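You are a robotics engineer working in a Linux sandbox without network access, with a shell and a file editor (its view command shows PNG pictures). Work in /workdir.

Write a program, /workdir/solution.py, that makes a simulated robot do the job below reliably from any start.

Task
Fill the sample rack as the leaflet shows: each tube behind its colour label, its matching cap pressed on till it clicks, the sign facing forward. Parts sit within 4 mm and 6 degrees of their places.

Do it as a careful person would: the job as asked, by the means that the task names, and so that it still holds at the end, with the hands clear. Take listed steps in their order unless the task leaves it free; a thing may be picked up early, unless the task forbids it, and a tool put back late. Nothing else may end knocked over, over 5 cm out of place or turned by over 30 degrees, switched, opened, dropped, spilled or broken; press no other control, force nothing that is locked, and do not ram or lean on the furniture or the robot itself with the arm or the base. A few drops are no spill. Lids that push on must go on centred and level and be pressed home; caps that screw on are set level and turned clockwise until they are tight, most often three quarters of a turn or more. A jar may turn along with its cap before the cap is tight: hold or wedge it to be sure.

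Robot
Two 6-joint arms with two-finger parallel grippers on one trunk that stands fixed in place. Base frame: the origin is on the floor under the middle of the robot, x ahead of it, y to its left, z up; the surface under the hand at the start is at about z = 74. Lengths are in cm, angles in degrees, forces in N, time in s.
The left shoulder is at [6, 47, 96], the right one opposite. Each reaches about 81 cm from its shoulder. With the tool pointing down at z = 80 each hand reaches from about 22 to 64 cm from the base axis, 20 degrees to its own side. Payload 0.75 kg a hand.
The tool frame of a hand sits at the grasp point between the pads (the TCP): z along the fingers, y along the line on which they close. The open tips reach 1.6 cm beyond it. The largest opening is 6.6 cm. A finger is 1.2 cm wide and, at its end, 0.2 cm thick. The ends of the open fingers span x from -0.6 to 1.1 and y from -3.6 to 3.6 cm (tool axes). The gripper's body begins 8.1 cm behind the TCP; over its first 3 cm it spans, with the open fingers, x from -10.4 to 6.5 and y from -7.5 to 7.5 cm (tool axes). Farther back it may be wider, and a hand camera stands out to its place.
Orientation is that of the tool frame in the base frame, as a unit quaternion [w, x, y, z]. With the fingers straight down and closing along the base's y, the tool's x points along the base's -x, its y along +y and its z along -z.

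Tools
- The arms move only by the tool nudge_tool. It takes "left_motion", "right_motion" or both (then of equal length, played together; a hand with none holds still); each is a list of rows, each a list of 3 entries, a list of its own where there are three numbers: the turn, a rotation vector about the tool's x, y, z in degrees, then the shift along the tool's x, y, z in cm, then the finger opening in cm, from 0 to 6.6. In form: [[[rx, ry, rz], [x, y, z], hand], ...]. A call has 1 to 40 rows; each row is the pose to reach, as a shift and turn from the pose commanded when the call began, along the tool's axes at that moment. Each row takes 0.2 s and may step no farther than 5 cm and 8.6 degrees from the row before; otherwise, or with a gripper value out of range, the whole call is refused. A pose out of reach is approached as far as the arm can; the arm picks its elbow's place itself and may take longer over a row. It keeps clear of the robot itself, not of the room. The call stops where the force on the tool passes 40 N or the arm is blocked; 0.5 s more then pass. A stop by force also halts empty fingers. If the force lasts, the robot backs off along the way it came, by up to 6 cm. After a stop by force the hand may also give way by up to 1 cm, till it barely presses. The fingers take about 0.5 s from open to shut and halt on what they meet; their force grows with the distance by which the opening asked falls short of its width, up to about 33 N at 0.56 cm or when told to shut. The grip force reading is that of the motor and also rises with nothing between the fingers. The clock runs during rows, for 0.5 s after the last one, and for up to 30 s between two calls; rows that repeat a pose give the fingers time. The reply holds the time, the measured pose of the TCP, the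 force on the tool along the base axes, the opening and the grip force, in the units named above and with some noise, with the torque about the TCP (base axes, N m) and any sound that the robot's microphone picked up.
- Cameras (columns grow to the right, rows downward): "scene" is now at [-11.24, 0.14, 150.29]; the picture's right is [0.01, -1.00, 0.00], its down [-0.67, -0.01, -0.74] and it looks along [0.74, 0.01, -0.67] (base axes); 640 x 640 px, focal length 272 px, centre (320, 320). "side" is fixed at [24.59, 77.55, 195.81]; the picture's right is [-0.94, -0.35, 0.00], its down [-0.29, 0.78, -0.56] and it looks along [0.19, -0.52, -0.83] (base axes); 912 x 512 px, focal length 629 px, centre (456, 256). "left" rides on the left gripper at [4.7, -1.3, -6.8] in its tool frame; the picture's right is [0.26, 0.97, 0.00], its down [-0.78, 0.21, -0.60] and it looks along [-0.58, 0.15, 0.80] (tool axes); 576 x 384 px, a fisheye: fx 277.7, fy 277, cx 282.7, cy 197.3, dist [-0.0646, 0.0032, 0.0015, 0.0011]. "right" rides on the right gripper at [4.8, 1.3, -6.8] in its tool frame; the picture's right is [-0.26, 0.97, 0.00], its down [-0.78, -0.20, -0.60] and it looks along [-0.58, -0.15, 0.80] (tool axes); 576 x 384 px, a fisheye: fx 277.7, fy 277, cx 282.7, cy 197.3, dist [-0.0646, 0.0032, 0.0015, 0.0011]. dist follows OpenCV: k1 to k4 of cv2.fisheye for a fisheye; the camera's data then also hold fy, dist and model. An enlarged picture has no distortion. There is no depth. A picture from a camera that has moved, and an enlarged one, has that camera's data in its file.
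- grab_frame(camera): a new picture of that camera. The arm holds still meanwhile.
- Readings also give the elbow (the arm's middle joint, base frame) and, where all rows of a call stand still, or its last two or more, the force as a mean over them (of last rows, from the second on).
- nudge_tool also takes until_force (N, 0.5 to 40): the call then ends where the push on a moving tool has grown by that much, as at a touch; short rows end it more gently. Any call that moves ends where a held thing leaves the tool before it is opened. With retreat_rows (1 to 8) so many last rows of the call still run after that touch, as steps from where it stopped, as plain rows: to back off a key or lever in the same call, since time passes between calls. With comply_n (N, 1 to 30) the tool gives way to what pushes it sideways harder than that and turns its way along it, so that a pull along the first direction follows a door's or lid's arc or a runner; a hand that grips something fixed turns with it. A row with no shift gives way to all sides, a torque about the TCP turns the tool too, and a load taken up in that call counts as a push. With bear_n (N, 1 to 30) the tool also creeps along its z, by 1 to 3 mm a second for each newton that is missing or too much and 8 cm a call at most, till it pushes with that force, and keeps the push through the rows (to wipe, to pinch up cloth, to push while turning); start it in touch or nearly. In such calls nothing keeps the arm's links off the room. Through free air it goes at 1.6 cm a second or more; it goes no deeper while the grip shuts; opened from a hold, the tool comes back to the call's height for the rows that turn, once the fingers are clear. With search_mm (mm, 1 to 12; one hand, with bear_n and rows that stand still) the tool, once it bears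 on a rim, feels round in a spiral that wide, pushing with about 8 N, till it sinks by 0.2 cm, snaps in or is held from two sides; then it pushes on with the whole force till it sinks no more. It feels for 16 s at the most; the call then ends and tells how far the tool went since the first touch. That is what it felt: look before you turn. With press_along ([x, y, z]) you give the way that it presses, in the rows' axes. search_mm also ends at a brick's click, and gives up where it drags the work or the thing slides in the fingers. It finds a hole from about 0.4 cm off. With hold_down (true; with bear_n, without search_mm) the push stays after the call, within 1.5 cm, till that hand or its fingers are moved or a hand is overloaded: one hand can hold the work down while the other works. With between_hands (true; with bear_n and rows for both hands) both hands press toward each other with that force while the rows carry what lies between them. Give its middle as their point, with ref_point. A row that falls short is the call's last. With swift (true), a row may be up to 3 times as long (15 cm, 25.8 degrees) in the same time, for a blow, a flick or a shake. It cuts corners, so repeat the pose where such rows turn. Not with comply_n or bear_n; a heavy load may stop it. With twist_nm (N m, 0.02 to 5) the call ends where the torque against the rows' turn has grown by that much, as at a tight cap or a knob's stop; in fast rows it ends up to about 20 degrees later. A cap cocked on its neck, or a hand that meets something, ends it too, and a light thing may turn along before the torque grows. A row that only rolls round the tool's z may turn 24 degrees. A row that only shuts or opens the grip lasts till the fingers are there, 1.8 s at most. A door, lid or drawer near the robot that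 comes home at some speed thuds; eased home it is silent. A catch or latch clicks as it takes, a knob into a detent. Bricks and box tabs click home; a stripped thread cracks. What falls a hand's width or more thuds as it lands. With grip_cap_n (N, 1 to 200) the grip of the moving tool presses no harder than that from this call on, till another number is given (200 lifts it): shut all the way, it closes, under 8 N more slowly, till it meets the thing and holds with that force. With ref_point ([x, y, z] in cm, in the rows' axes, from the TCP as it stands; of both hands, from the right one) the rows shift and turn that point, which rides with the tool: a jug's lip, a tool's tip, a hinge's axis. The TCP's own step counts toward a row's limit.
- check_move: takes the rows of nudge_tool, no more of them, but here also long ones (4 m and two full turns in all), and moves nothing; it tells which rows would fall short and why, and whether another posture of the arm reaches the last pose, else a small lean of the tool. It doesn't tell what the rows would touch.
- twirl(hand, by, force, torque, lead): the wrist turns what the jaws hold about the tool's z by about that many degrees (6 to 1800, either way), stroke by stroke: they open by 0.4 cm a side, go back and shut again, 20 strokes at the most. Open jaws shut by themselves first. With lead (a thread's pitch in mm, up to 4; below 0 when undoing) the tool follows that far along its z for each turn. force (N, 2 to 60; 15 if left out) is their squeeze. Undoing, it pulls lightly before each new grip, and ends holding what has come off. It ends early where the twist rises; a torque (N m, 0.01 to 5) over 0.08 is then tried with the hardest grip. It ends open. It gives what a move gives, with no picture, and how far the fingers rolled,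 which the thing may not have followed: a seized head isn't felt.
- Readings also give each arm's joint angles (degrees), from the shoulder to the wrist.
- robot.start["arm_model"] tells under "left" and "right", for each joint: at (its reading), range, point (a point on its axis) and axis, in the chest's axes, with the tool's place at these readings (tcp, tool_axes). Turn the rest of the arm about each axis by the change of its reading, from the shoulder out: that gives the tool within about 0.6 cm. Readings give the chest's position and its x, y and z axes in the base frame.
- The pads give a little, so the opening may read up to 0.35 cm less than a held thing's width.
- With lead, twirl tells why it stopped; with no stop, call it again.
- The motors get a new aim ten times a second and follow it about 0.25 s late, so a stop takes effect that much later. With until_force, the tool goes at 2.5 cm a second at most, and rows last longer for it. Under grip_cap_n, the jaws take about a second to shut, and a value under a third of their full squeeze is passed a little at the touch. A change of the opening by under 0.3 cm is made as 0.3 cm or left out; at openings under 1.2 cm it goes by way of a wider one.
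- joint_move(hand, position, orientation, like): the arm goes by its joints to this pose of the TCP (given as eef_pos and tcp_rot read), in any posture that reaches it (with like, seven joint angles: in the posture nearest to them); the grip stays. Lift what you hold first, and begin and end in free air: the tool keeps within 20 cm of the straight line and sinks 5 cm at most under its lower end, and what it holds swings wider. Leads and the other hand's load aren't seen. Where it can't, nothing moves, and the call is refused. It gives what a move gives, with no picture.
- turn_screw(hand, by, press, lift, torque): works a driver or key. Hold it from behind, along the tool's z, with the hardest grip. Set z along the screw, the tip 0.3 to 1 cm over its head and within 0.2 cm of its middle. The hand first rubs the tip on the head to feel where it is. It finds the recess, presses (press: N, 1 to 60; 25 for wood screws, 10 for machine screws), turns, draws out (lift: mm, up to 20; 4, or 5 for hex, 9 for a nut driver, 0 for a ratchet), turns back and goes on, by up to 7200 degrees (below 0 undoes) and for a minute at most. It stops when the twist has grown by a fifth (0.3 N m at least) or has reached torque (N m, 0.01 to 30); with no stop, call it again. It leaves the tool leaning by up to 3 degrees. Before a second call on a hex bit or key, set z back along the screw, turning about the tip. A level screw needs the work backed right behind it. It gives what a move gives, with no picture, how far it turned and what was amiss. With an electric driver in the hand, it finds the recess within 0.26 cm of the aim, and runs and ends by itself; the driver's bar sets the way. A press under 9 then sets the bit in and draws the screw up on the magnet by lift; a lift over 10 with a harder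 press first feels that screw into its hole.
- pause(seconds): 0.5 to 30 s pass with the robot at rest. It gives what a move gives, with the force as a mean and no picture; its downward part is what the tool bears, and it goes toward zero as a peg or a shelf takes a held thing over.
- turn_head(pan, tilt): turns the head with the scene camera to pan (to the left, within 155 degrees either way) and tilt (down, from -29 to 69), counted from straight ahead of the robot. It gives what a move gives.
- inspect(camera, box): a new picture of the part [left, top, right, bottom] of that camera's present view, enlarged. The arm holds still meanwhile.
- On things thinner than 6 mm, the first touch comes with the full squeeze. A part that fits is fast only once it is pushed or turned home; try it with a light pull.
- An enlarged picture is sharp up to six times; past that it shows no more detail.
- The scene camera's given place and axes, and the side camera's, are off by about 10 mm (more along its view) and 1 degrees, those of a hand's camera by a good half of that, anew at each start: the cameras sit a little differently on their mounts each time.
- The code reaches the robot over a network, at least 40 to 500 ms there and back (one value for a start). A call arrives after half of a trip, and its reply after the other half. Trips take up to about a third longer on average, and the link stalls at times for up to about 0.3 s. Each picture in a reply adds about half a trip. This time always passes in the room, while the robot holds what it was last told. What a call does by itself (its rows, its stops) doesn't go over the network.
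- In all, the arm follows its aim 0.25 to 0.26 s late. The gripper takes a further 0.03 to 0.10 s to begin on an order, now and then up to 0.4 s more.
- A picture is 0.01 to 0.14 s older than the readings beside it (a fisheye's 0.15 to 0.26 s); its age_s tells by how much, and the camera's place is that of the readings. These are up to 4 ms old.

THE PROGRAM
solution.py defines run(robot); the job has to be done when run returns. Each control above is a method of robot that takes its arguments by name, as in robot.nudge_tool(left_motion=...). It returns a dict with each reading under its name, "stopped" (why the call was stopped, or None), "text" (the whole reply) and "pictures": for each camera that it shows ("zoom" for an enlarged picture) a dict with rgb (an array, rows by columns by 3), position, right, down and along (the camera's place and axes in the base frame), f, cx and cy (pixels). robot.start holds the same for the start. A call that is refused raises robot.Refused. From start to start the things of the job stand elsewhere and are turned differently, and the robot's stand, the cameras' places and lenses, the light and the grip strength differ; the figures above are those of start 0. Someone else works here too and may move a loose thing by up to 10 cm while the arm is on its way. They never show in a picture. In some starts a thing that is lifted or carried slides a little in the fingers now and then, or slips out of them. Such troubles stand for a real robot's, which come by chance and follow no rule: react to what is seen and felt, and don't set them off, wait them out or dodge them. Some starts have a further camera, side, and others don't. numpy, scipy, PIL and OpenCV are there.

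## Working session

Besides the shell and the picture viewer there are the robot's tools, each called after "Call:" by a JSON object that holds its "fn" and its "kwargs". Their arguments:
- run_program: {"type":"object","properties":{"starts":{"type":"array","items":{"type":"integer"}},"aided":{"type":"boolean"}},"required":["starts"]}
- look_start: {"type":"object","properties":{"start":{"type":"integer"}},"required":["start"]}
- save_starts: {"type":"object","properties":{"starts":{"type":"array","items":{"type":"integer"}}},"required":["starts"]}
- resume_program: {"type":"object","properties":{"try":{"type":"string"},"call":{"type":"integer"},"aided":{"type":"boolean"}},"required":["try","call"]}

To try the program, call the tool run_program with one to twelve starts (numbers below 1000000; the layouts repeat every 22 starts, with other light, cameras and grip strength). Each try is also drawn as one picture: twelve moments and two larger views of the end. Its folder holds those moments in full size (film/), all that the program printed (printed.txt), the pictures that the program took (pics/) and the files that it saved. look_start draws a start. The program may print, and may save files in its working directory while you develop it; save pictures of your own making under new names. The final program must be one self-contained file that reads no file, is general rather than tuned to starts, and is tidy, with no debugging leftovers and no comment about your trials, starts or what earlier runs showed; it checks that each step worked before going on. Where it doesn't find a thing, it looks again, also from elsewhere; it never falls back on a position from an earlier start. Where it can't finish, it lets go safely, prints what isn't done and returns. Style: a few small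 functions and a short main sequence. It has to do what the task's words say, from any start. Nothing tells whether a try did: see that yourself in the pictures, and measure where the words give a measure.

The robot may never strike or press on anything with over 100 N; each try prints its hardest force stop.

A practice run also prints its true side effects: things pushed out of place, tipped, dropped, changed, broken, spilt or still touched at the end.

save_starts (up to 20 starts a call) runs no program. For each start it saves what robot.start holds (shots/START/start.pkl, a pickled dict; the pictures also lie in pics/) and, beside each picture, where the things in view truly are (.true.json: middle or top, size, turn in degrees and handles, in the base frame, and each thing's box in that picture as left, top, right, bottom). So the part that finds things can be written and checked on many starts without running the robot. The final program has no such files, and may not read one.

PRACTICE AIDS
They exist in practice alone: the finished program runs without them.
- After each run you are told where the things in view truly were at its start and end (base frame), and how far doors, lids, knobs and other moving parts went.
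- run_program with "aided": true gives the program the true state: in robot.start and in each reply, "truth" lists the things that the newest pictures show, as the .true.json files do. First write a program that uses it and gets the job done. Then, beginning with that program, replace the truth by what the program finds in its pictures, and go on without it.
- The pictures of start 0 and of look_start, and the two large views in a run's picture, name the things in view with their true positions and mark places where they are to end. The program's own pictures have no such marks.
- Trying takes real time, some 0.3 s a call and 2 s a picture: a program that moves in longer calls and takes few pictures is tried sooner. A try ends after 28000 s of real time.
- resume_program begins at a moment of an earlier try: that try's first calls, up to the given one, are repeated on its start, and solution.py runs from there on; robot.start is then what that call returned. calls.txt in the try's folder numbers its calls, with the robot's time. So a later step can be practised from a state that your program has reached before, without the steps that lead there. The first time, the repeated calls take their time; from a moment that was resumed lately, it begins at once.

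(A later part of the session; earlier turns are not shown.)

```bash
cd /workdir && cat src/a_geometry.py src/b_arm.py src/c_things.py
```

```text
import itertools

import cv2
import numpy as np
from scipy.optimize import least_squares, linear_sum_assignment
from scipy.spatial.transform import Rotation

X, Y, Z = np.eye(3)


# ---------------------------------------------------------------- frames

def turn(axis, degrees):
    return cv2.Rodrigues(np.radians(degrees) * np.asarray(axis, float))[0]


def frame(rotation=np.eye(3), position=(0, 0, 0)):
    pose = np.eye(4)
    pose[:3, :3], pose[:3, 3] = rotation, position
    return pose


def shift(vector):
    return frame(position=vector)


def inverse(pose):
    return frame(pose[:3, :3].T, -pose[:3, :3].T @ pose[:3, 3])


def apply(pose, points):
    return np.asarray(points) @ pose[:3, :3].T + pose[:3, 3]


def twist(vector):
    """The pose for a rotation vector (degrees) followed by a shift (cm)."""
    return frame(turn(vector[:3], 1), vector[3:6])


def untwist(pose):
    return np.r_[Rotation.from_matrix(pose[:3, :3]).as_rotvec(degrees=True), pose[:3, 3]]


def norm(vectors):
    return np.linalg.norm(vectors, axis=-1)


def unit(vectors):
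    return vectors / (norm(vectors)[..., None] + 1e-12)


def wrap(degrees):
    return (degrees + 180) % 360 - 180


def bearing(vector):
    return np.degrees(np.arctan2(vector[1], vector[0]))


def angle(a, b):
    return np.degrees(np.arccos(np.clip(unit(a) @ unit(b), -1, 1)))


def between(start, end, share):
    step = untwist(inverse(start) @ end)
    return start @ twist(step * share)


def leaning(azimuth, tilt):
    """Tool axes with the fingers leaning from straight down toward an azimuth."""
    return turn(Z, azimuth) @ turn(Y, 180 - tilt)


# ---------------------------------------------------------------- arms

UPPER_ARM, FOREARM, HAND, ELBOW_BEND, LONGEST = 30.58, 30.0, 19.97, 11.22, 60.0
JOINT_LOW = np.array([-170, -98, 20, -165, 5, -168])
JOINT_HIGH = np.array([170, 68.5, 165, 165, 120, 168])
JOINT_PLAY = np.array([[-0.1, -0.6, -0.7, -0.1, -0.3, -0.1], [0.1, 0.55, -0.1, 0.1, 0.1, 0.1]])
SHOULDER_LOAD = np.outer([-0.044, -0.016], [0, 1, 0, 0, 0, 0])
JOINT_STIFFNESS = np.radians([200, 200, 200, 120, 120, 120])  # N m per degree


class Mishap(Exception):
    """A step went wrong."""


class Arm:
    """One arm. Poses are true ones: the joint readings plus the calibrated offsets."""

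    def __init__(self, robot, side):
        self.robot, self.side = robot, side
        self.sign = 1 if side == "left" else -1
        self.shoulder = np.array([6, 47.0 * self.sign, 96])
        self.offset = np.zeros(6)
        self.play, self.snapped, self.adrift = JOINT_PLAY.copy(), False, True
        self.read(robot.start)
        self.aim, self.opening = self.joints.copy(), 6.6

    def forward(self, q):
        base = turn(Z, -self.sign * q[0])
        fore = base @ turn(Y, q[1] + q[2])
        tool = fore @ turn(Z, -self.sign * q[3]) @ turn(Y, q[4]) @ turn(Z, -self.sign * q[5])
        elbow = self.shoulder + UPPER_ARM * (base @ turn(Y, q[1] + ELBOW_BEND))[:, 2]
        return frame(tool, elbow + FOREARM * fore[:, 2] + HAND * tool[:, 2])

    def solve(self, pose):
        """Joint angles for a pose, with the elbow up and the wrist bent down."""
        wrist = pose[:3, 3] - HAND * pose[:3, 2] - self.shoulder
        span, azimuth = norm(wrist), bearing(wrist)
        cosines = [(UPPER_ARM ** 2 + span ** 2 - FOREARM ** 2) / (2 * UPPER_ARM * span),
                   (span ** 2 - UPPER_ARM ** 2 - FOREARM ** 2) / (2 * UPPER_ARM * FOREARM)]
        lift, bend = np.degrees(np.arccos(np.clip(cosines, -1, 1)))
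        upper = angle(wrist, Z) - lift
        rest = (turn(Z, azimuth) @ turn(Y, upper + bend)).T @ pose[:3, :3]
        return np.array([-self.sign * azimuth, upper - ELBOW_BEND, bend + ELBOW_BEND,
                         -self.sign * bearing(rest[:, 2]), angle(rest[:, 2], Z),
                         -self.sign * bearing(rest[2] * [-1, 1, 0])])

    def margin(self, pose):
        """Degrees between the joints at a pose and their limits; negative where out of reach."""
        q = self.solve(pose)
        return min((q - JOINT_LOW).min(), (JOINT_HIGH - q).min())

    def drawn_in(self, pose):
        """A pose shifted toward the shoulder as far as needed to be in reach."""
        wrist = pose[:3, 3] - HAND * pose[:3, 2] - self.shoulder
        excess = norm(wrist[:2]) - np.sqrt(max(LONGEST ** 2 - wrist[2] ** 2, 0))
        return shift(-max(excess, 0) * unit(wrist * (X + Y))) @ pose

    def read(self, reply):
        self.joints = np.delete(reply[self.side + "_joint angles"], 2)
        self.width = reply[self.side + "_gripper_width"]
        self.snapped |= "snap" in reply["text"]
        self.reply = reply

    @property
    def pose(self):
        return self.forward(self.joints + self.offset)

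    def slack(self, q):
        """How far the command lies from each joint as it creeps down (row 0) or up (row 1)."""
        reach = UPPER_ARM * np.sin(np.radians(q[1] + ELBOW_BEND)) + FOREARM * np.sin(np.radians(q[1] + q[2]))
        return self.play + reach * SHOULDER_LOAD

    def lead(self, path):
        """Joint commands along a path of true angles, and the way each joint turns last."""
        aims, last, way = [], self.joints, np.zeros(6)
        for q in np.array(path) - self.offset:
            way = np.where(abs(q - last) > 0.08, np.sign(q - last), way)
            ahead = np.choose(way > 0, self.slack(q))
            aims += [np.where(way == 0, self.aim, angles + ahead) for angles in ([q] if aims else [last, q])]
            last = np.where(abs(q - last) > 0.08, q, last)
        return aims, way

    def follow(self, path, free=True):
        """Follows a path of true joint angles; in free air it also learns the joints' play."""
        aims, way = self.lead(path)
        self.send(aims + aims[-1:])
        if free and self.reply["stopped"]:
            raise Mishap(f"the {self.side} arm {self.reply['stopped']}")
        surplus = self.aim - self.joints - self.slack(self.joints)
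        self.adrift |= free and abs(surplus).max() > 2
        if free and not self.adrift:
            self.play += 0.5 * np.clip(surplus, -1, 1) * [way < 0, way > 0]
            self.play = np.clip(self.play, JOINT_PLAY - 0.7, JOINT_PLAY + 0.7)
            self.play += np.maximum(self.play[0] - self.play[1], 0) * [way > 0, way < 0] * [[-1], [1]]
        return self.reply

    def rows(self, aims):
        origin = inverse(self.forward(self.aim))
        steps = [untwist(origin @ self.forward(q)) for q in aims]
        return [[step[:3].tolist(), step[3:].tolist(), float(self.opening)] for step in steps]

    def send(self, aims, **options):
        """Plays joint commands, cut into rows and calls of allowed length."""
        fine = []
        for start, end in zip([self.aim] + list(aims), aims):
            for count in itertools.count(1):
                piece = np.linspace(start, end, count + 1)
                poses = [self.forward(q) for q in piece]
                steps = np.array([untwist(inverse(a) @ b) for a, b in zip(poses, poses[1:])])
                if norm(steps[:, :3]).max() < 7.5 and norm(steps[:, 3:]).max() < 4.5:
                    break
            fine += list(piece[1:])
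        for first in range(0, len(fine), 40):
            part = fine[first:first + 40]
            self.read(self.robot.nudge_tool(**{self.side + "_motion": self.rows(part)}, **options))
            self.aim = part[-1]
            if self.reply["stopped"]:
                self.aim, self.adrift = self.joints + self.slack(self.joints).mean(0), True
                break
        return self.reply

    def line(self, goal, step=3.0):
        start = self.pose
        change = untwist(inverse(start) @ goal)
        count = int(max(norm(change[:3]) / 2, norm(change[3:])) / step) + 1
        return [self.solve(between(start, goal, (i + 1) / count)) for i in range(count)]

    def move(self, goal, step=3.0, free=True):
        return self.follow(self.line(goal, step), free)

    def travel(self, goal):
        return self.follow([self.solve(goal)])

    def anchor(self):
        """Makes the commanded pose known again by commanding the present one outright."""
        self.aim = self.joints + self.slack(self.joints).mean(0)
        pose = self.forward(self.aim)
        x, y, z, w = Rotation.from_matrix(pose[:3, :3]).as_quat()
        self.read(self.robot.joint_move(hand=self.side, position=pose[:3, 3].tolist(),
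                                        orientation=[w, x, y, z], like=np.insert(self.aim, 2, 0).tolist()))
        self.adrift = False

    def settle(self, goal, point=(0, 0, 0), within=0.12, tries=5):
        """Brings a point that rides with the tool to where it lies at the goal pose."""
        for _ in range(tries):
            miss = apply(goal, point) - apply(self.pose, point)
            if norm(miss * [1, 1, 0.4]) < within and angle(goal[:3, 2], self.pose[:3, 2]) < 0.8:
                return True
            self.move(goal)
        return False

    def softness(self):
        """How much farther than at short reach the command must lie beyond a touch to press as hard."""
        return max(norm((self.pose[:3, 3] - self.shoulder)[:2]) / 42, 1) ** 2

    def push(self, goal, force=0):
        """Against a load: adds to the command what the tool lacks of a goal, and a force straight down."""
        drops = [(self.forward(self.joints) - self.forward(self.joints + step))[2, 3] for step in np.eye(6)]
        torques = force * np.degrees(drops) / 100
        aim = self.aim + self.solve(goal) - self.offset - self.joints + torques / JOINT_STIFFNESS
        return self.send([(self.aim + aim) / 2, aim, aim])

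    def relax(self):
        return self.send([self.joints + self.slack(self.joints).mean(0)] * 2)

    def grip(self, opening, **options):
        self.opening = opening
        return self.send([self.aim] * 3, **options)


# ---------------------------------------------------------------- the things and their outlines

TABLE = 74.0
COLOURS = ["green", "pink", "orange", "purple", "black", "red", "blue", "yellow"]
ORANGE, BLACK = COLOURS.index("orange"), COLOURS.index("black")
WOOD, DARK, LIGHT, BARE, VIVID_ORANGE, GREY, DIM, BLUISH = len(COLOURS) + np.arange(8)

# The rack's frame: x to the right, y to the back, z up from the table. Back row first.
RACK_PROFILE = np.array([(0, -7.3, 0), (0, -7.3, 3.6), (0, -1.3, 3.6), (0, -1.3, 6.8),
                         (0, 5.4, 6.8), (0, 5.4, 11.8), (0, 7.3, 11.8), (0, 7.3, 0)])
RACK_BLOCKS = np.array([[(-15, y, 0), (15, 7.3, z)] for _, y, z in RACK_PROFILE[1:6:2]])
HOLES = np.array([(x + 6.5 * i, y, z) for x, y, z in ((-8.125, 1.9, 6.8), (-11.375, -4.5, 3.6)) for i in range(4)])
LABELS = np.array([(x, -1.3, 5.4) if z > 5 else (x, -7.3, 2.2) for x, _, z in HOLES])
HOLE_RADIUS = 1.39
FINGER_CORNERS = np.array([(-0.08, 0, 1.5), (-1.68, 0.45, -3), (0.89, 0.19, 1.51), (1.52, 1.49, -1.5)])
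SHAPES = {"tube": [(0.15, 9.0, 1.15)], "cap": [(0, 1.35, 1.6), (1.35, 1.9, 1.15)]}
SEAT_HEIGHTS, SEAT_DEPTHS = {"tube": -2.6, "cap": 5.8}, {"tube": 2.6, "cap": 1.1}
SLOT, SLOT_HALF, SLOT_DEPTH = np.array([0, 6.35, 11.8]), np.array([10.15, 0.35, 0]), 1.8


def edge(start, end, inward, layer, count=None):
    """Rows of a point, its edge's direction, the way inward, and the picture layer that is high there."""
    start, end = np.array(start, float), np.array(end, float)
    count = count or int(norm(end - start) / 0.6) + 1
    points = start + np.outer((np.arange(count) + 0.5) / count, end - start)
    return np.c_[points, np.tile(np.r_[unit(end - start), unit(np.array(inward)), layer], (count, 1))]


def arc(centre, radius, layer, first=0, last=360, count=28):
    angles = np.radians(first + (np.arange(count) + 0.5) / count * (last - first))
    outward = np.c_[np.cos(angles), np.sin(angles), 0 * angles]
    return np.c_[centre + radius * outward, np.cross(Z, outward), -outward, np.full(count, layer)]


def rectangle(centre, across, up, layer):
    return np.vstack([edge(centre + a - b, centre + a + b, -a, layer)
                      for a, b in ((across, up), (-across, up), (up, across), (-up, across))])


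def crosses(blocks, starts, ends):
    """Which straight lines pass through any of these boxes."""
    limits = (blocks[:, :, None] + [[[0.03]], [[-0.03]]] - starts) / (ends - starts + 1e-9)
    return (limits.min(1).max(2).clip(0) < limits.max(1).min(2).clip(None, 1)).any(0)


def rack_outline(eye):
    faces, rims, marks = [-Y, Z, -Y, Z, -Y, Z, Y], [], []
    for i, (start, end) in enumerate(zip(RACK_PROFILE, RACK_PROFILE[1:])):
        sides = [(start + 15 * side, end + 15 * side, side) for side in (X, -X)]
        for a, b, other in sides + [(end - 15 * X, end + 15 * X, faces[(i + 1) % 7])] * (i in (0, 2, 4, 5)):
            if (eye - a) @ faces[i] * ((eye - a) @ other) < 0:
                rims.append(edge(a, b, -faces[i] - other, WOOD))
    rims = np.vstack(rims)
    outside = rims[:, :3] - 0.15 * rims[:, 6:9]
    rims = rims[~crosses(RACK_BLOCKS, outside, 2 * outside - eye)]
    for hole, label in zip(HOLES, LABELS):
        marks += [arc(hole, HOLE_RADIUS, DARK)] * int(angle(eye - hole, Z) < 78)
        marks += [rectangle(label, 1.83 * X, 1.2 * Z, LIGHT)] * int(angle(eye - label, -Y) < 78)
    edges = np.vstack([rims, rectangle(SLOT, SLOT_HALF * X, SLOT_HALF * Y, DARK)] + marks)
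    return edges[~crosses(RACK_BLOCKS, edges[:, :3], eye)]


def finger_outline(opening):
    low, inner_root, high, outer_root = FINGER_CORNERS + opening / 2 * Y
    edges = np.vstack([edge(low, inner_root, X + Y, DIM, 24), edge(high, outer_root, -X - Y, DIM, 20),
                       edge(low + X, low, Y - Z, DIM, 4)])
    return np.vstack([edges, edges * [1, -1, 1, 1, -1, 1, 1, -1, 1, 1]])


def sign_outline(eye):
    """The blue band along the top of the printed face."""
    return rectangle(np.array([0, -0.25, 7.42]), 10 * X, 2.08 * Z, BLUISH)


def lattice(block, step):
    """Points that fill a box."""
    axes = [np.linspace(low, high, int(np.ceil((high - low) / step)) + 1) for low, high in np.transpose(block)]
    return np.stack(np.meshgrid(*axes), -1).reshape(-1, 3)


class Thing:
    """Boxes in a frame that sits in the middle of the thing's underside, each grown sideways by a radius."""

    def __init__(self, name, blocks, radius=0.0):
        self.name, self.blocks, self.radius = name, np.array(blocks, float), radius
        self.pose, self.done, self.doubts = None, False, []

    def hull(self, step=99):
        grown = self.blocks + np.outer([-1, 1], X + Y) * self.radius
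        return np.vstack([lattice(block, step) for block in grown])

    def distance(self, points):
        local = apply(inverse(self.pose), points)
        outside = np.maximum(self.blocks[:, None, 0] - local, local - self.blocks[:, None, 1])
        return np.maximum(norm(outside[..., :2].clip(0)) - self.radius, outside[..., 2]).min(0)


class Part(Thing):
    """A tube or a cap; its seat is where it belongs in the rack's frame."""

    def __init__(self, colour, kind):
        self.layer, self.kind, self.seat = COLOURS.index(colour), kind, None
        radius, self.height = (1.35, 9.5) if kind == "tube" else (1.6, 1.9)
        super().__init__(f"{colour} {kind}", [[(0, 0, 0), (0, 0, self.height)]], radius)

    def outline(self, eye, instead={}):
        """The silhouette of its coloured cylinders; `instead` names layers that show some colours better."""
        pieces, layer = [], instead.get(self.layer, self.layer)
        for low, high, radius in SHAPES[self.kind]:
            pieces += [arc(z * Z, radius, layer) for z in (low, high)]
            aside = np.degrees(np.arccos(min(radius / (norm(eye[:2]) + 1e-6), 1)))
            for outward in (turn(Z, bearing(eye) + way * aside) @ X for way in (-1, 1)):
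                pieces.append(edge(radius * outward + low * Z, radius * outward + high * Z, -outward, layer))
        edges = np.vstack(pieces)
        rays = edges[:, :3] - eye
        nearest, free = -rays[:, :2] @ eye[:2] / (norm(rays[:, :2]) ** 2 + 1e-9), True
        for low, high, radius in SHAPES[self.kind]:
            shares = np.sort((np.array([[low], [high]]) - eye[2]) / (rays[:, 2] + 1e-9), 0)
            free &= norm(eye[:2] + np.clip(nearest, *shares)[:, None] * rays[:, :2]) > radius - 0.005
        return edges[free]
```

```bash
cd /workdir && cat src/d_view.py src/e_cameras.py
```

```text
# ---------------------------------------------------------------- pictures

TABLE_GRID = np.array([(x, y, TABLE) for x in np.arange(24, 72, 1.5) for y in np.arange(-48, 49, 1.5)])
HUES = [(120, 25, 0.3), (-24, 14, 0.33), (19, 8, 0.6), (-86, 18, 0.28),
        (0, 1, 1), (0, 6.5, 0.5), (-134, 14, 0.42), (50, 10, 0.6)]
CONTRASTS = np.array([[0.2, -0.4, -1], [-0.5, -0.35, -0.15], [0, 0.4, 0.6]])


def ramp(values, low, high):
    return np.clip((values - low) / (high - low), 0, 1)


def picture_layers(rgb):
    """For a picture balanced on the table: the share of each of the COLOURS, then the layers from WOOD to BLUISH."""
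    hue, saturation, value = cv2.split(cv2.cvtColor(rgb, cv2.COLOR_RGB2HSV))
    layers = [ramp(abs(wrap(hue - middle)), 1.4 * width, width) * ramp(saturation, 0, full)
              for middle, width, full in HUES]
    layers[ORANGE] *= ramp(hue - 8 * value, 20, 16)
    layers[BLACK], grey = (ramp(value, light, light - 0.55) * ramp(saturation, 0.26, 0.16) for light in (0.75, 0.85))
    contrasts = np.float32(rgb @ CONTRASTS.T) / (blur(rgb.mean(2), 3)[..., None] + 0.06)
    bare = ramp(value, 0.55, 0.7) * ramp(saturation, 0.13, 0.08)
    vivid = layers[ORANGE] * ramp(saturation * value, 0.15, 0.7)
    bluish = ramp(abs(wrap(hue + 125)), 63, 45) * ramp(saturation, 0, 0.3)
    return [*layers, *cv2.split(contrasts), bare, vivid, grey, ramp(value, 0.75, 0.35), bluish]


def camera_pose(picture):
    axes = np.array([picture["right"], picture["down"], picture["along"]]).T
    return frame(Rotation.from_matrix(axes).as_matrix(), picture["position"])


def blur(image, sigma):
    return cv2.GaussianBlur(image, (0, 0), sigma)


def sample(image, pixels):
    flat = np.float32(pixels).reshape(-1, 2)
    padded = np.resize(flat, (len(flat) // 512 + 1, 512, 2))
    values = cv2.remap(image, padded, None, cv2.INTER_LINEAR, borderMode=cv2.BORDER_REPLICATE)
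    return values.reshape(-1, *image.shape[2:])[:len(flat)].reshape(pixels.shape[:-1] + image.shape[2:])


class View:
    """An enlarged picture, its camera's true pose, and the hand that stands in it, if any."""

    def __init__(self, picture, pose, white=None, hand=None, opening=0):
        self.pose, self.hand, self.opening = pose, hand, opening
        self.focal, self.centre = picture["f"], np.array([picture["cx"], picture["cy"]]) - 0.5
        self.size = np.array(picture["rgb"].shape[1::-1])
        rgb = blur(np.float32(picture["rgb"]), 0.7)
        self.white = self.table_colour(rgb) if white is None else white
        self.rgb = rgb / self.white
        self.layers = picture_layers(self.rgb)

    def table_colour(self, rgb):
        colours = sample(rgb, self.pixels(TABLE_GRID[self.sees(TABLE_GRID)]))
        ranked = colours[np.argsort(colours.min(1))]
        return np.median(ranked[int(0.5 * len(ranked)):int(0.85 * len(ranked))], 0)

    @property
    def eye(self):
        return self.pose[:3, 3]

    def pixels(self, points):
        local = apply(inverse(self.pose), points)
        return local[..., :2] / np.maximum(local[..., 2:], 1e-3) * self.focal + self.centre

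    def sees(self, points, border=2):
        """Which points lie in the picture and not behind a finger."""
        pixels = self.pixels(points)
        seen = ((pixels > border) & (pixels < self.size - 1 - border)).all(-1)
        if self.hand is not None:
            eye = apply(inverse(self.hand), self.eye)
            ray = apply(inverse(self.hand), points) - eye
            for x, tip in ((1.3, 1.0), (0.9, 1.9), (0.45, 1.85), (0, 1.8), (-0.4, 1.8), (-0.9, -0.5), (-1.7, -2.5)):
                share = (x - eye[0]) / np.minimum(ray[..., 0], -1e-6)
                y, z = eye[1] + share * ray[..., 1], eye[2] + share * ray[..., 2]
                seen &= (share > 1) | (z > tip) | (abs(y) < self.opening / 2 - 0.15)
        return seen

    def trace(self, outline, pose, border):
        """The visible edges of an outline at a pose, with their pixels and inward normals."""
        edges = outline(apply(inverse(pose), self.eye))
        edges = edges[self.sees(apply(pose, edges[:, :3]), border)]
        pixels, ahead, inside = (self.pixels(apply(pose, edges[:, :3] + 0.01 * step))
                                 for step in (0, edges[:, 3:6], edges[:, 6:9]))
        normals = unit(ahead - pixels)[:, ::-1] * [-1, 1]
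        return edges, pixels, normals * np.sign((normals * (inside - pixels)).sum(1))[:, None]

    def profiles(self, edges, pixels, normals, steps):
        """Each edge's layer along its normal."""
        spots = pixels[:, None] + steps[:, None] * normals[:, None]
        values = np.zeros(spots.shape[:2])
        for layer in set(edges[:, 9]):
            rows, image = edges[:, 9] == layer, self.layers[int(layer)]
            values[rows] = np.mean([sample(image, spots[rows] + aside * normals[rows, None, ::-1] * [-1, 1])
                                    for aside in (-1, 0, 1)], 0)
        return values

    def match(self, outline, pose, pivot, reach, grain):
        """For each edge point: how many grains off the picture's edge lies, how clear it is, how a twist moves it."""
        edges, pixels, normals = self.trace(outline, pose, grain * (reach + 2))
        steps = np.arange(-reach - 1.5, reach + 1.6, 0.5)
        values = self.profiles(edges, pixels, grain * normals, steps)
        rise, steps = values[:, 4:] - values[:, :-4], steps[2:-2]
        best = np.argmax(np.minimum(rise, 0.6 + 0.2 * rise) * (1 - 0.3 * (steps / reach) ** 2), 1)
        best = best.clip(1, len(steps) - 2)
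        before, peak, after = (rise[np.arange(len(rise)), best + i] for i in (-1, 0, 1))
        offsets = steps[best] + np.clip((before - after) / np.minimum(before - 2 * peak + after, -1e-6), -1, 1) / 4
        points = apply(inverse(pivot) @ pose, edges[:, :3])
        slopes = [((self.pixels(apply(pivot @ twist(1e-3 * way), points)) - pixels) * normals).sum(1) * 1e3
                  for way in np.eye(6)]
        return np.c_[offsets, np.clip(peak / 0.3 - 0.3, 0, 1), np.transpose(slopes) / grain]


def fit(views, outline, guess, spread, pivot=np.eye(4), reaches=(10, 6, 4, 3, 2, 2), grain=1):
    """Moves a pose till its outline lies on the pictures' edges; `spread` is how far it may twist about `pivot`.

    Gives the pose, the share of the outline that was found, and the twist's information matrix.
    """
    prior, total = np.diag(1 / (np.array(spread, float) + 1e-4) ** 2), np.zeros(6)
    for reach in reaches:
        place = guess @ pivot @ twist(total)
        found = np.vstack([view.match(outline, place @ inverse(pivot), place, reach, grain) for view in views])
        offsets, clear, slopes, step = found[:, 0], found[:, 1], found[:, 2:], np.zeros(6)
        for width in np.maximum(reach / np.arange(2, 7), 0.5):
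            weights = clear / (1 + ((offsets - slopes @ step) / width) ** 2) ** 2
            information = slopes.T @ (slopes * weights[:, None])
            step = np.linalg.solve(information + prior, slopes.T @ (weights * offsets) - prior @ total)
        total = untwist(twist(total) @ twist(step))
    support = np.sum((clear > 0.3) & (abs(offsets - slopes @ step) < reach / 2)) / max(len(found), 20)
    return guess @ pivot @ twist(total) @ inverse(pivot), support, information


def align(view, outline, guess, pivot, ranges, sigma):
    """Among a grid of twists about `pivot`, the best score of an outline on the picture's edges, and its pose."""
    edges, _, normals = view.trace(outline, guess, -20)
    twists = np.stack(np.meshgrid(*ranges), -1).reshape(-1, 6).astype(float)
    rotations = Rotation.from_rotvec(twists[:, :3], degrees=True).as_matrix()
    points = apply(inverse(pivot), edges[:, :3]) @ rotations.transpose(0, 2, 1) + twists[:, None, 3:]
    pixels, scores = view.pixels(apply(guess @ pivot, points)), np.zeros(len(twists))
    for layer in set(edges[:, 9]):
        rows, image = edges[:, 9] == layer, blur(view.layers[int(layer)], sigma)
        inner, outer = (sample(image, pixels[:, rows] + way * normals[rows]) for way in (sigma, -sigma))
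        scores += np.clip(inner - outer, -0.15, 0.4).sum(1)
    return scores.max(), guess @ pivot @ twist(twists[scores.argmax()]) @ inverse(pivot)


def span(limit, step):
    return step * np.arange(-round(limit / step), round(limit / step) + 1)


# ---------------------------------------------------------------- cameras and their calibration

WIDE, FINGERS = [90, 0, 490, 240], [90, 40, 490, 380]
HAND_BLOCKS = [[(-10.4, -7.5, -11), (6.5, 7.5, -8.1)], [(-4.5, -4.5, -24), (4.5, 4.5, -13)]]
OFFSET_SPREAD = np.array([1.5, 0.3, 0.3, 3, 2, 2.5])
SIGHTING_NOISE = np.array([0.1, 0.1, 0.1, 0.05, 0.05, 0.05])


def swivel(view, rack, degrees):
    """The rack's pose, turned about the camera by up to some degrees to where the view shows it."""
    turns = span(degrees, degrees / 13)
    return align(view, rack_outline, rack, inverse(rack) @ view.pose, [turns, turns, 2 * turns[9:18], 0, 0, 0], 1.5)[1]


class Hand(Arm):
    """An arm with its camera."""

    def __init__(self, robot, side):
        super().__init__(robot, side)
        self.mount = self.nominal_mount = inverse(self.pose) @ camera_pose(robot.start["pictures"][side])
        self.white, self.sightings = None, []
        self.load, self.hold, self.first_hold = None, None, None
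        camera = self.mount[:3, 3] + np.outer([-1.7, 1.7], X + Y + Z)
        self.body = np.vstack([lattice(block, 2.2) for block in HAND_BLOCKS + [camera]])

    def points(self, opening):
        """The hand's bulk in the tool frame."""
        depths = np.arange(0, 9.1, 0.75)
        finger = np.array([(x, opening / 2 + y, 1.5 - s) for s in depths for y in (0, 0.2 + 0.44 * s)
                           for x in np.linspace(-0.08 - 0.36 * s, 0.89 + 0.21 * s, 3)])
        return np.vstack([self.body, finger, finger * [1, -1, 1]])

    def look(self, box=WIDE):
        picture = self.robot.inspect(camera=self.side, box=box)["pictures"]["zoom"]
        self.joints = self.solve(camera_pose(picture) @ inverse(self.nominal_mount))
        view = View(picture, self.pose @ self.mount, self.white, self.pose, self.width)
        self.white = view.white
        return view

    def find_mount(self):
        """Finds the camera's true place on the hand from the outline of the fingers."""
        for y, tilt in ((33, -20), (22, -12), (42, -5)):
            self.travel(frame(leaning(0, tilt), [30, self.sign * y, 100]))
            view = self.look(FINGERS)
            view.hand, edges = None, finger_outline(self.width)
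            ranges = [0, 0, 0, span(1, 0.1), span(1.2, 0.1), span(2.1, 0.15)]
            guess = align(view, lambda eye: edges, self.pose, np.eye(4), ranges, 2)[1]
            tool, support, _ = fit([view], lambda eye: edges, guess, np.ones(6))
            if support > 0.9:
                self.mount = inverse(tool) @ view.pose
                return
        raise Mishap(f"the {self.side} camera does not show the fingers clearly")

    def viewpoints(self, target, count):
        """Poses above the table that look at a target from postures as unlike as possible."""
        poses = []
        for x, y, z, aside in itertools.product((26, 34, 42, 50), (0, 12, 24, 36), (95, 104), (-25, 0, 25)):
            place = np.array([x, self.sign * y, z])
            sight = target - place
            pose = frame(leaning(bearing(sight), min(angle(sight, -Z) - 12, 42)) @ turn(Z, aside), place)
            if self.margin(pose) > 5 and 20 < norm(sight) < 42 and abs(self.solve(pose)[3:]).max() < 100:
                poses.append(pose)
        joints, chosen = np.array([self.solve(pose) for pose in poses]), [0]
        while len(chosen) < count:
            chosen.append(norm((joints[:, None] - joints[chosen]) / joints.std(0)).min(1).argmax())
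        return [poses[i] for i in sorted(chosen, key=lambda i: joints[i, 0])]

    def sight(self, rack, station):
        """Looks at the rack and notes its pose in the camera beside the joint readings."""
        view = self.look()
        guess = swivel(view, rack, 9)
        pose, support, information = fit([view], rack_outline, guess, [5, 5, 5, 3, 3, 3], reaches=(12, 8, 5, 3, 2, 2))
        if support > 0.7:
            scatter = np.linalg.cholesky(np.linalg.inv(information) + np.diag(SIGHTING_NOISE ** 2))
            self.sightings.append((station, self.joints, inverse(view.pose) @ pose, np.linalg.inv(scatter)))


def calibrate(hands, stations):
    """Sets the joint offsets that make all sightings agree, and gives the rack's pose at each station."""
    def racks(x):
        return [rack @ twist(np.r_[0, 0, change, 0]) for rack, change in zip(stations, x[12:].reshape(-1, 3))]

    def errors(x):
        poses, offsets = racks(x), x[:12].reshape(2, 6)
        return np.concatenate([(offsets / OFFSET_SPREAD).ravel(), x[12:] / 10] + [
            weight @ untwist(inverse(hand.forward(joints + offset) @ hand.mount @ seen) @ poses[station])
            for hand, offset in zip(hands, offsets) for station, joints, seen, weight in hand.sightings])

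    best = least_squares(errors, np.zeros(12 + 3 * len(stations)), loss="soft_l1", ftol=1e-5).x
    hands[0].offset, hands[1].offset = best[:12].reshape(2, 6)
    return racks(best)


class Head:
    """The scene camera."""

    def __init__(self, robot):
        self.robot, self.correction, self.white = robot, np.eye(4), None
        robot.turn_head(pan=0, tilt=48)
        self.whole = robot.grab_frame(camera="scene")["pictures"]["scene"]

    def look(self, target, radius):
        local = apply(inverse(self.correction @ camera_pose(self.whole)), target)
        middle = local[:2] / local[2] * self.whole["f"] + [self.whole["cx"], self.whole["cy"]]
        half = radius / local[2] * self.whole["f"]
        box = np.clip(np.r_[middle - half, middle + half], 0, len(self.whole["rgb"])).astype(int).tolist()
        picture = self.robot.inspect(camera="scene", box=box)["pictures"]["zoom"]
        view = View(picture, self.correction @ camera_pose(picture), self.white)
        self.white = view.white
        return view

    def adjust(self, view, seen, rack):
        """Corrects the camera's pose from a view that shows the rack near `seen`, while it truly stands at `rack`."""
        seen = swivel(view, seen, 2.6)
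        seen = fit([view], rack_outline, seen, [1, 1, 1, 1, 1, 1.5], inverse(seen) @ view.pose)[0]
        self.correction = rack @ inverse(seen) @ self.correction
```

```bash
cd /workdir && cat src/f_find.py src/g_bench.py src/h_plan.py
```

```text
# ---------------------------------------------------------------- finding things

ON_TABLE = [0, 0, 10, 3, 3, 0]


def search_table(view, outline, centre, extent, yaws, height_error=0):
    """The pose on the table, around a centre, at which an outline is best found, and the share found."""
    scale = view.focal / norm(view.eye - centre)
    ranges = [0, 0, 0, span(extent[0], 1.2), span(extent[1], 1.2), 0]
    found = [align(view, outline, frame(turn(Z, yaw), centre), frame(turn(Z, -yaw)), ranges, 0.6 * scale)
             for yaw in yaws]
    reaches = (int(1.5 * scale), int(scale), 5, 3, 2, 2)
    fits = [fit([view], outline, pose, [1, 1, 10, 3, 3, height_error], reaches=reaches)[:2]
            for _, pose in sorted(found, key=lambda pair: -pair[0])[:3]]
    pose, support = max(fits, key=lambda pair: pair[1])
    return frame(turn(Z, bearing(pose[:3, 0])), [*pose[:2, 3], centre[2]]), support


def probes(view, part, middles, axis):
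    """Pixels inside and just outside a part's silhouette, were it at each of these places; -9 where unseen."""
    rays = unit(middles - view.eye)
    aside = unit(np.cross(axis, rays))
    upward, end = np.cross(rays, aside), part.radius * abs(rays @ axis)[:, None]
    inside = [(0.4 * i * part.radius, j, 0) for i in (-1, 1) for j in (-0.7, -0.35, 0, 0.35, 0.7)]
    outside = [(i * (part.radius + 0.7), j, 0) for i in (-1, 1) for j in (-0.5, 0, 0.5)] + [(0, -1, -0.7), (0, 1, 0.7)]
    points = np.array([middles + i * aside + j * part.height / 2 * axis + (j * end + beyond) * upward
                       for i, j, beyond in inside + outside])
    return np.where(view.sees(points)[..., None], view.pixels(points), -9)


def blot(view, image, points):
    """Blanks what some points span in a view."""
    if apply(inverse(view.pose), points)[:, 2].min() > 1:
        cv2.fillConvexPoly(image, cv2.convexHull(np.int32(view.pixels(points).clip(-5000, 5000))), 0)


def closed(image, size):
    return cv2.morphologyEx(image, cv2.MORPH_CLOSE, np.ones((size, size)))


def evidence(view, part, pixels, others):
    """How well the probes show the part's colour inside only; `others` are point sets that hide or mimic it."""
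    colour = ramp(view.layers[part.layer], 0.25, 0.65)
    if part.layer == BLACK:
        value = view.rgb.max(2)
        colour = np.minimum(colour, ramp(value / (closed(value, 45) + 1e-3), 0.6, 0.35))
    colour = closed(colour, 5)
    for points in others:
        blot(view, colour, points)
    seen, shown = pixels[..., 0] > 0, sample(colour, pixels)
    inside = ((shown[:10] - sample(view.layers[BARE] * (1 - colour), pixels[:10])) * seen[:10]).mean(0)
    return inside - 1.5 * (shown[10:] * seen[10:]).mean(0)


# ---------------------------------------------------------------- the bench

SPOTS = np.array([(x, y, TABLE) for x in np.arange(20, 78, 0.7) for y in np.arange(-62, 62.1, 0.7)])
LOOKOUTS = [(36, 36), (36, 14), (52, 32), (28, 50), (44, 4)]


def nearness(pose):
    return 0 if pose is None else 0.5 * np.exp(-(norm(SPOTS - pose[:3, 3]) / 2) ** 2)


class Bench:
    """The robot, what it knows of the things on the table, and its ways of looking again."""

    def __init__(self, robot):
        self.robot, self.hands, self.head = robot, [Hand(robot, "left"), Hand(robot, "right")], Head(robot)
        self.rack = Thing("rack", RACK_BLOCKS)
        self.sign = Thing("sign", [[(-10, -0.25, 0), (10, 0.25, 9.5)]])
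        self.foot = Thing("sign's foot", [[(-5, -2, -0.5), (5, 2, 1.5)]])
        self.tubes, self.caps = ([Part(colour, kind) for colour in COLOURS] for kind in SHAPES)
        self.stations, self.views, self.keep_free = [], [], np.empty((0, 3))

    def things(self, *without):
        """The things whose place is known and that no hand holds."""
        absent = [*without, *(hand.load for hand in self.hands)]
        return [thing for thing in [self.rack, self.sign, self.foot, *self.tubes, *self.caps]
                if thing.pose is not None and thing not in absent]

    def loose(self, parts):
        return [part for part in parts if not part.done and all(part is not hand.load for hand in self.hands)]

    def set_rack(self, pose):
        for thing in self.things():
            if thing.done:
                thing.pose = pose @ inverse(self.rack.pose) @ thing.pose
        self.rack.pose = pose

    def rack_edges(self, eye):
        """The rack's outline without what the other things hide of it."""
        edges, local = rack_outline(eye), inverse(self.rack.pose)
        placed = [(thing.pose, thing) for thing in self.things(self.rack)]
        placed += [(hand.pose @ hand.hold, hand.load) for hand in self.hands if hand.load]
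        corners = np.reshape([apply(local @ pose, thing.hull()) for pose, thing in placed], (-1, 8, 3))
        return edges[~crosses(np.stack([corners.min(1), corners.max(1)], 1), edges[:, :3], eye)]

    def rack_from(self, view, least=0.4):
        """The rack's pose as a close view shows it, which makes up for the error of that camera's pose."""
        pose, support, _ = fit([view], self.rack_edges, self.rack.pose, [0.5, 0.5, 2, 1, 1, 0.3],
                               reaches=(16, 10, 6, 4, 3, 2))
        trace('rack', pose, support)
        if support < least:
            raise Mishap("the rack is not where it was")
        return pose

    def raised(self, hand, pose):
        """A pose lifted till the hand and its load clear everything on the table."""
        points = hand.points(hand.opening)
        if hand.load:
            points = np.vstack([points, apply(hand.hold, hand.load.hull())])
        top = max([TABLE + 12] + [apply(thing.pose, thing.hull())[:, 2].max() for thing in self.things()])
        return hand.drawn_in(shift(max(top + 2.5 - apply(pose, points)[:, 2].min(), 0) * Z) @ pose)

    def rise(self, hand):
        above = self.raised(hand, hand.pose)
        if above[2, 3] > hand.pose[2, 3] + 0.5:
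            heights = np.linspace(0, above[2, 3] - hand.pose[2, 3], 7)[1:]
            hand.follow([hand.solve(hand.drawn_in(shift(height * Z) @ hand.pose)) for height in heights])
        if hand.adrift:
            hand.anchor()

    def go_above(self, hand, pose):
        self.rise(hand)
        hand.travel(self.raised(hand, pose))

    def park(self, *hands):
        for hand in hands or self.hands:
            home = frame(leaning(0, 0), [28, 47 * hand.sign, 106])
            if norm(hand.pose[:3, 3] - home[:3, 3]) > 3:
                self.go_above(hand, home)

    def overviews(self):
        """Views of the table from the head, then from more and more places of the hands."""
        self.park()
        for y in (0, 32, -32):
            yield self.head.look(np.array([47, y, 77]), 34)
        for (x, y), hand in itertools.product(LOOKOUTS, self.hands):
            place = np.array([x, hand.sign * y, 102])
            self.go_above(hand, frame(leaning(bearing(place - hand.shoulder), 20), place))
            view = hand.look(FINGERS)
            self.park()
            yield view

    def find_rack(self, view):
        known = self.rack.pose is not None
        outline = self.rack_edges if known else rack_outline
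        pose, support = fit([view], outline, self.rack.pose, ON_TABLE)[:2] if known else (None, 0)
        trace('track', support)
        if support < 0.7:
            found = search_table(view, outline, np.array([48, 0, TABLE]), (22, 24), range(0, 360, 8), 2)
            pose, support = found if found[1] > support + 0.1 else (pose, support)
            trace('search', found[1])
        if support > 0.5 and view.sees(pose[:3, 3]):
            self.set_rack(pose)
            return True
        return False

    def find_sign(self, view):
        pose, support = (None, 0) if self.sign.pose is None else fit([view], sign_outline, self.sign.pose, ON_TABLE)[:2]
        if support < 0.5:
            centre = np.array([60, 0, TABLE + 0.5])
            pose, support = search_table(view, sign_outline, centre, (24, 58), range(-170, -9, 8))
        if support > 0.5:
            self.sign.pose = self.foot.pose = pose
        return support > 0.5

    def find_parts(self, views):
        """Places every loose part where these views show it; its last place counts for, doubted ones against."""
        for parts in filter(None, (self.loose(self.tubes), self.loose(self.caps))):
            pixels = [probes(view, parts[0], SPOTS + parts[0].height / 2 * Z, Z) for view in views]
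            for part in parts:
                others = [self.rack, self.foot] + [self.sign, self.tubes[part.layer]] * (part.kind == "cap")
                alike = [apply(thing.pose, thing.hull()) for thing in self.things() if thing in others]
                score = sum(evidence(view, part, spots, alike) for view, spots in zip(views, pixels))
                score += nearness(part.pose) - sum(map(nearness, part.doubts))
                part.pose = shift(SPOTS[score.argmax()]) if score.max() > 0.4 else None

    def in_place(self, part, view):
        """Whether a view shows a part at its seat in the rack, which then counts as done."""
        def outline(eye):
            edges = part.outline(eye, {ORANGE: VIVID_ORANGE})
            return edges[~crosses(RACK_BLOCKS - part.seat, edges[:, :3], eye)]

        seat = self.rack.pose @ shift(part.seat)
        pose, support, _ = fit([view], outline, seat, [0, 0, 0, 0.3, 0.3, 0.3], reaches=(5, 3, 2, 2), grain=2)
        trace('seated', part, pose, support, seat)
        part.done = support > 0.55 and norm((pose - seat)[:3, 3]) < 0.7
        part.pose = seat if part.done else None
        return part.done

    def survey(self):
        """Looks till the rack, the sign and all loose parts are found."""
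        self.views, rack, sign = [], False, self.sign.done or any(hand.load is self.sign for hand in self.hands)
        for view in self.overviews():
            self.views.append(view)
            rack = rack or self.find_rack(view)
            sign = sign or len(self.views) > 1 and self.find_sign(view)
            for part in self.loose(self.tubes + self.caps):
                if rack and part.pose is None and part.seat is not None:
                    self.in_place(part, view)
            if rack and sign and len(self.views) > 2:
                self.find_parts(self.views[1:])
                if all(part.pose is not None for part in self.tubes + self.caps):
                    return
        missing = [part.name for part in self.tubes + self.caps if part.pose is None]
        raise Mishap("could not find the " + ("rack" if not rack else "sign" if not sign else ", ".join(missing)))

    def calibrate(self, count):
        """Sets the arms' joint offsets and the head camera's pose from views of the rack where it stands."""
        if not any(self.find_rack(view) for view in self.overviews()):
            raise Mishap("could not find the rack")
        rack, station = self.rack.pose, len(self.stations)
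        self.stations.append(rack)
        for hand in self.hands:
            for pose in hand.viewpoints(rack[:3, 3] + 5 * Z, count):
                self.go_above(hand, pose)
                hand.sight(rack, station)
            self.park()
        self.stations = calibrate(self.hands, self.stations)
        self.head.adjust(self.head.look(rack[:3, 3] + 5 * Z, 24), rack, self.stations[-1])
        self.set_rack(self.stations[-1])
        trace('sightings', *[len(hand.sightings) for hand in self.hands])
        if min(len(hand.sightings) for hand in self.hands) < 6:
            raise Mishap("the hands have seen too little of the rack")

    def read_labels(self):
        """Gives each tube and cap its seat behind the label of its colour."""
        swatches = apply(self.rack.pose, LABELS[:, None] + lattice([(-0.8, 0, 0.3), (0.8, 0, 0.7)], 0.4))
        shares = np.zeros((len(COLOURS), len(HOLES)))
        for view in self.overviews():
            shown = [(sample(layer, view.pixels(swatches)) * view.sees(swatches)).mean(1) for layer in view.layers]
            shares = np.maximum(shares, shown[:len(COLOURS)])
            colours, holes = linear_sum_assignment(-shares)
            if shares[colours, holes].min() > 0.4:
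                for part in self.tubes + self.caps:
                    part.seat = HOLES[holes[part.layer]] + SEAT_HEIGHTS[part.kind] * Z
                return
        raise Mishap("could not read the rack's labels")


# ---------------------------------------------------------------- choosing how to take things

GRIPS = {"tube": (7.5, (0.2, 0, 0.3)), "cap": (1.0, (0.3, 0, 1.1))}
OPEN, RELEASE, TIGHT = 5.4, 4.4, 100
TILTS = {22: 0, 30: 0.3, 14: 0.4, 38: 0.8, 46: 1.5, 4: 1.5}


def strain(hand, poses, opening, things):
    """What speaks against working at these poses: near joint limits, a twisted wrist, little room."""
    margin = min(hand.margin(pose) for pose in poses)
    if margin < 1.5:
        return np.inf
    points = np.vstack([apply(pose, hand.points(opening)) for pose in poses])
    room = min([thing.distance(points).min() for thing in things] + [9])
    if room < 0.2 or points[:, 2].min() < TABLE + 0.1:
        return np.inf
    twisted, tight = norm(hand.solve(poses[0])[[3, 5]] / [60, 90]), margin < 4 or room < 0.8
    return twisted ** 2 + (max(28 - margin, 0) / 12) ** 2 + max(2.4 - room, 0) ** 2 + TIGHT * tight


def best_turn(hand, place, hold, opening, things):
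    """The least strain with which a part that is held so can stand at a place, and the tool's pose for it."""
    poses = [place @ frame(turn(Z, spin)) @ inverse(hold) for spin in range(0, 360, 10)]
    strains = [strain(hand, [pose, shift(6 * Z) @ pose], opening, things) for pose in poses]
    return min(strains), poses[np.argmin(strains)]


def hold_for(part, tilt):
    """A part's pose in the tool frame when the fingers take it at this tilt to its axis."""
    height, point = GRIPS[part.kind]
    return shift(point) @ inverse(frame(leaning(0, tilt), height * Z))


def choose_grasp(bench, part, places, things):
    """The hand, the tool's pose and the hold with which to take a part to that hand's place, or None."""
    best, choice = TIGHT, None
    for (tilt, cost), (hand, place) in itertools.product(TILTS.items(), zip(bench.hands, places)):
        if cost < best:
            hold = hold_for(part, tilt)
            taking, grasp = best_turn(hand, part.pose, hold, OPEN, things)
            if cost + taking < best:
                total = cost + taking + best_turn(hand, place, hold, RELEASE, things)[0]
                if total < best:
                    best, choice = total, (hand, grasp, hold)
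    return choice


def free_place(bench, hand, part):
    """A bare place on the hand's side of the table, far from everything else."""
    spots = SPOTS[(abs(SPOTS[:, 0] - 42) < 13) & (abs(hand.sign * SPOTS[:, 1] - 37) < 15)]
    spots = spots[norm((spots - hand.shoulder)[:, :2]) > 29]
    room = np.min([thing.distance(spots + Z) for thing in bench.things(part)], 0)
    for point in bench.keep_free:
        room = np.minimum(room, norm((spots - point)[:, :2]) - 1)
    bare = np.max([sample(blur(view.layers[BARE], 8), view.pixels(spots)) * view.sees(spots)
                   for view in bench.views], 0)
    return shift(spots[np.argmax(np.minimum(room, 12) + 10 * bare - 0.05 * norm(spots - [38, 30 * hand.sign, TABLE]))])
```

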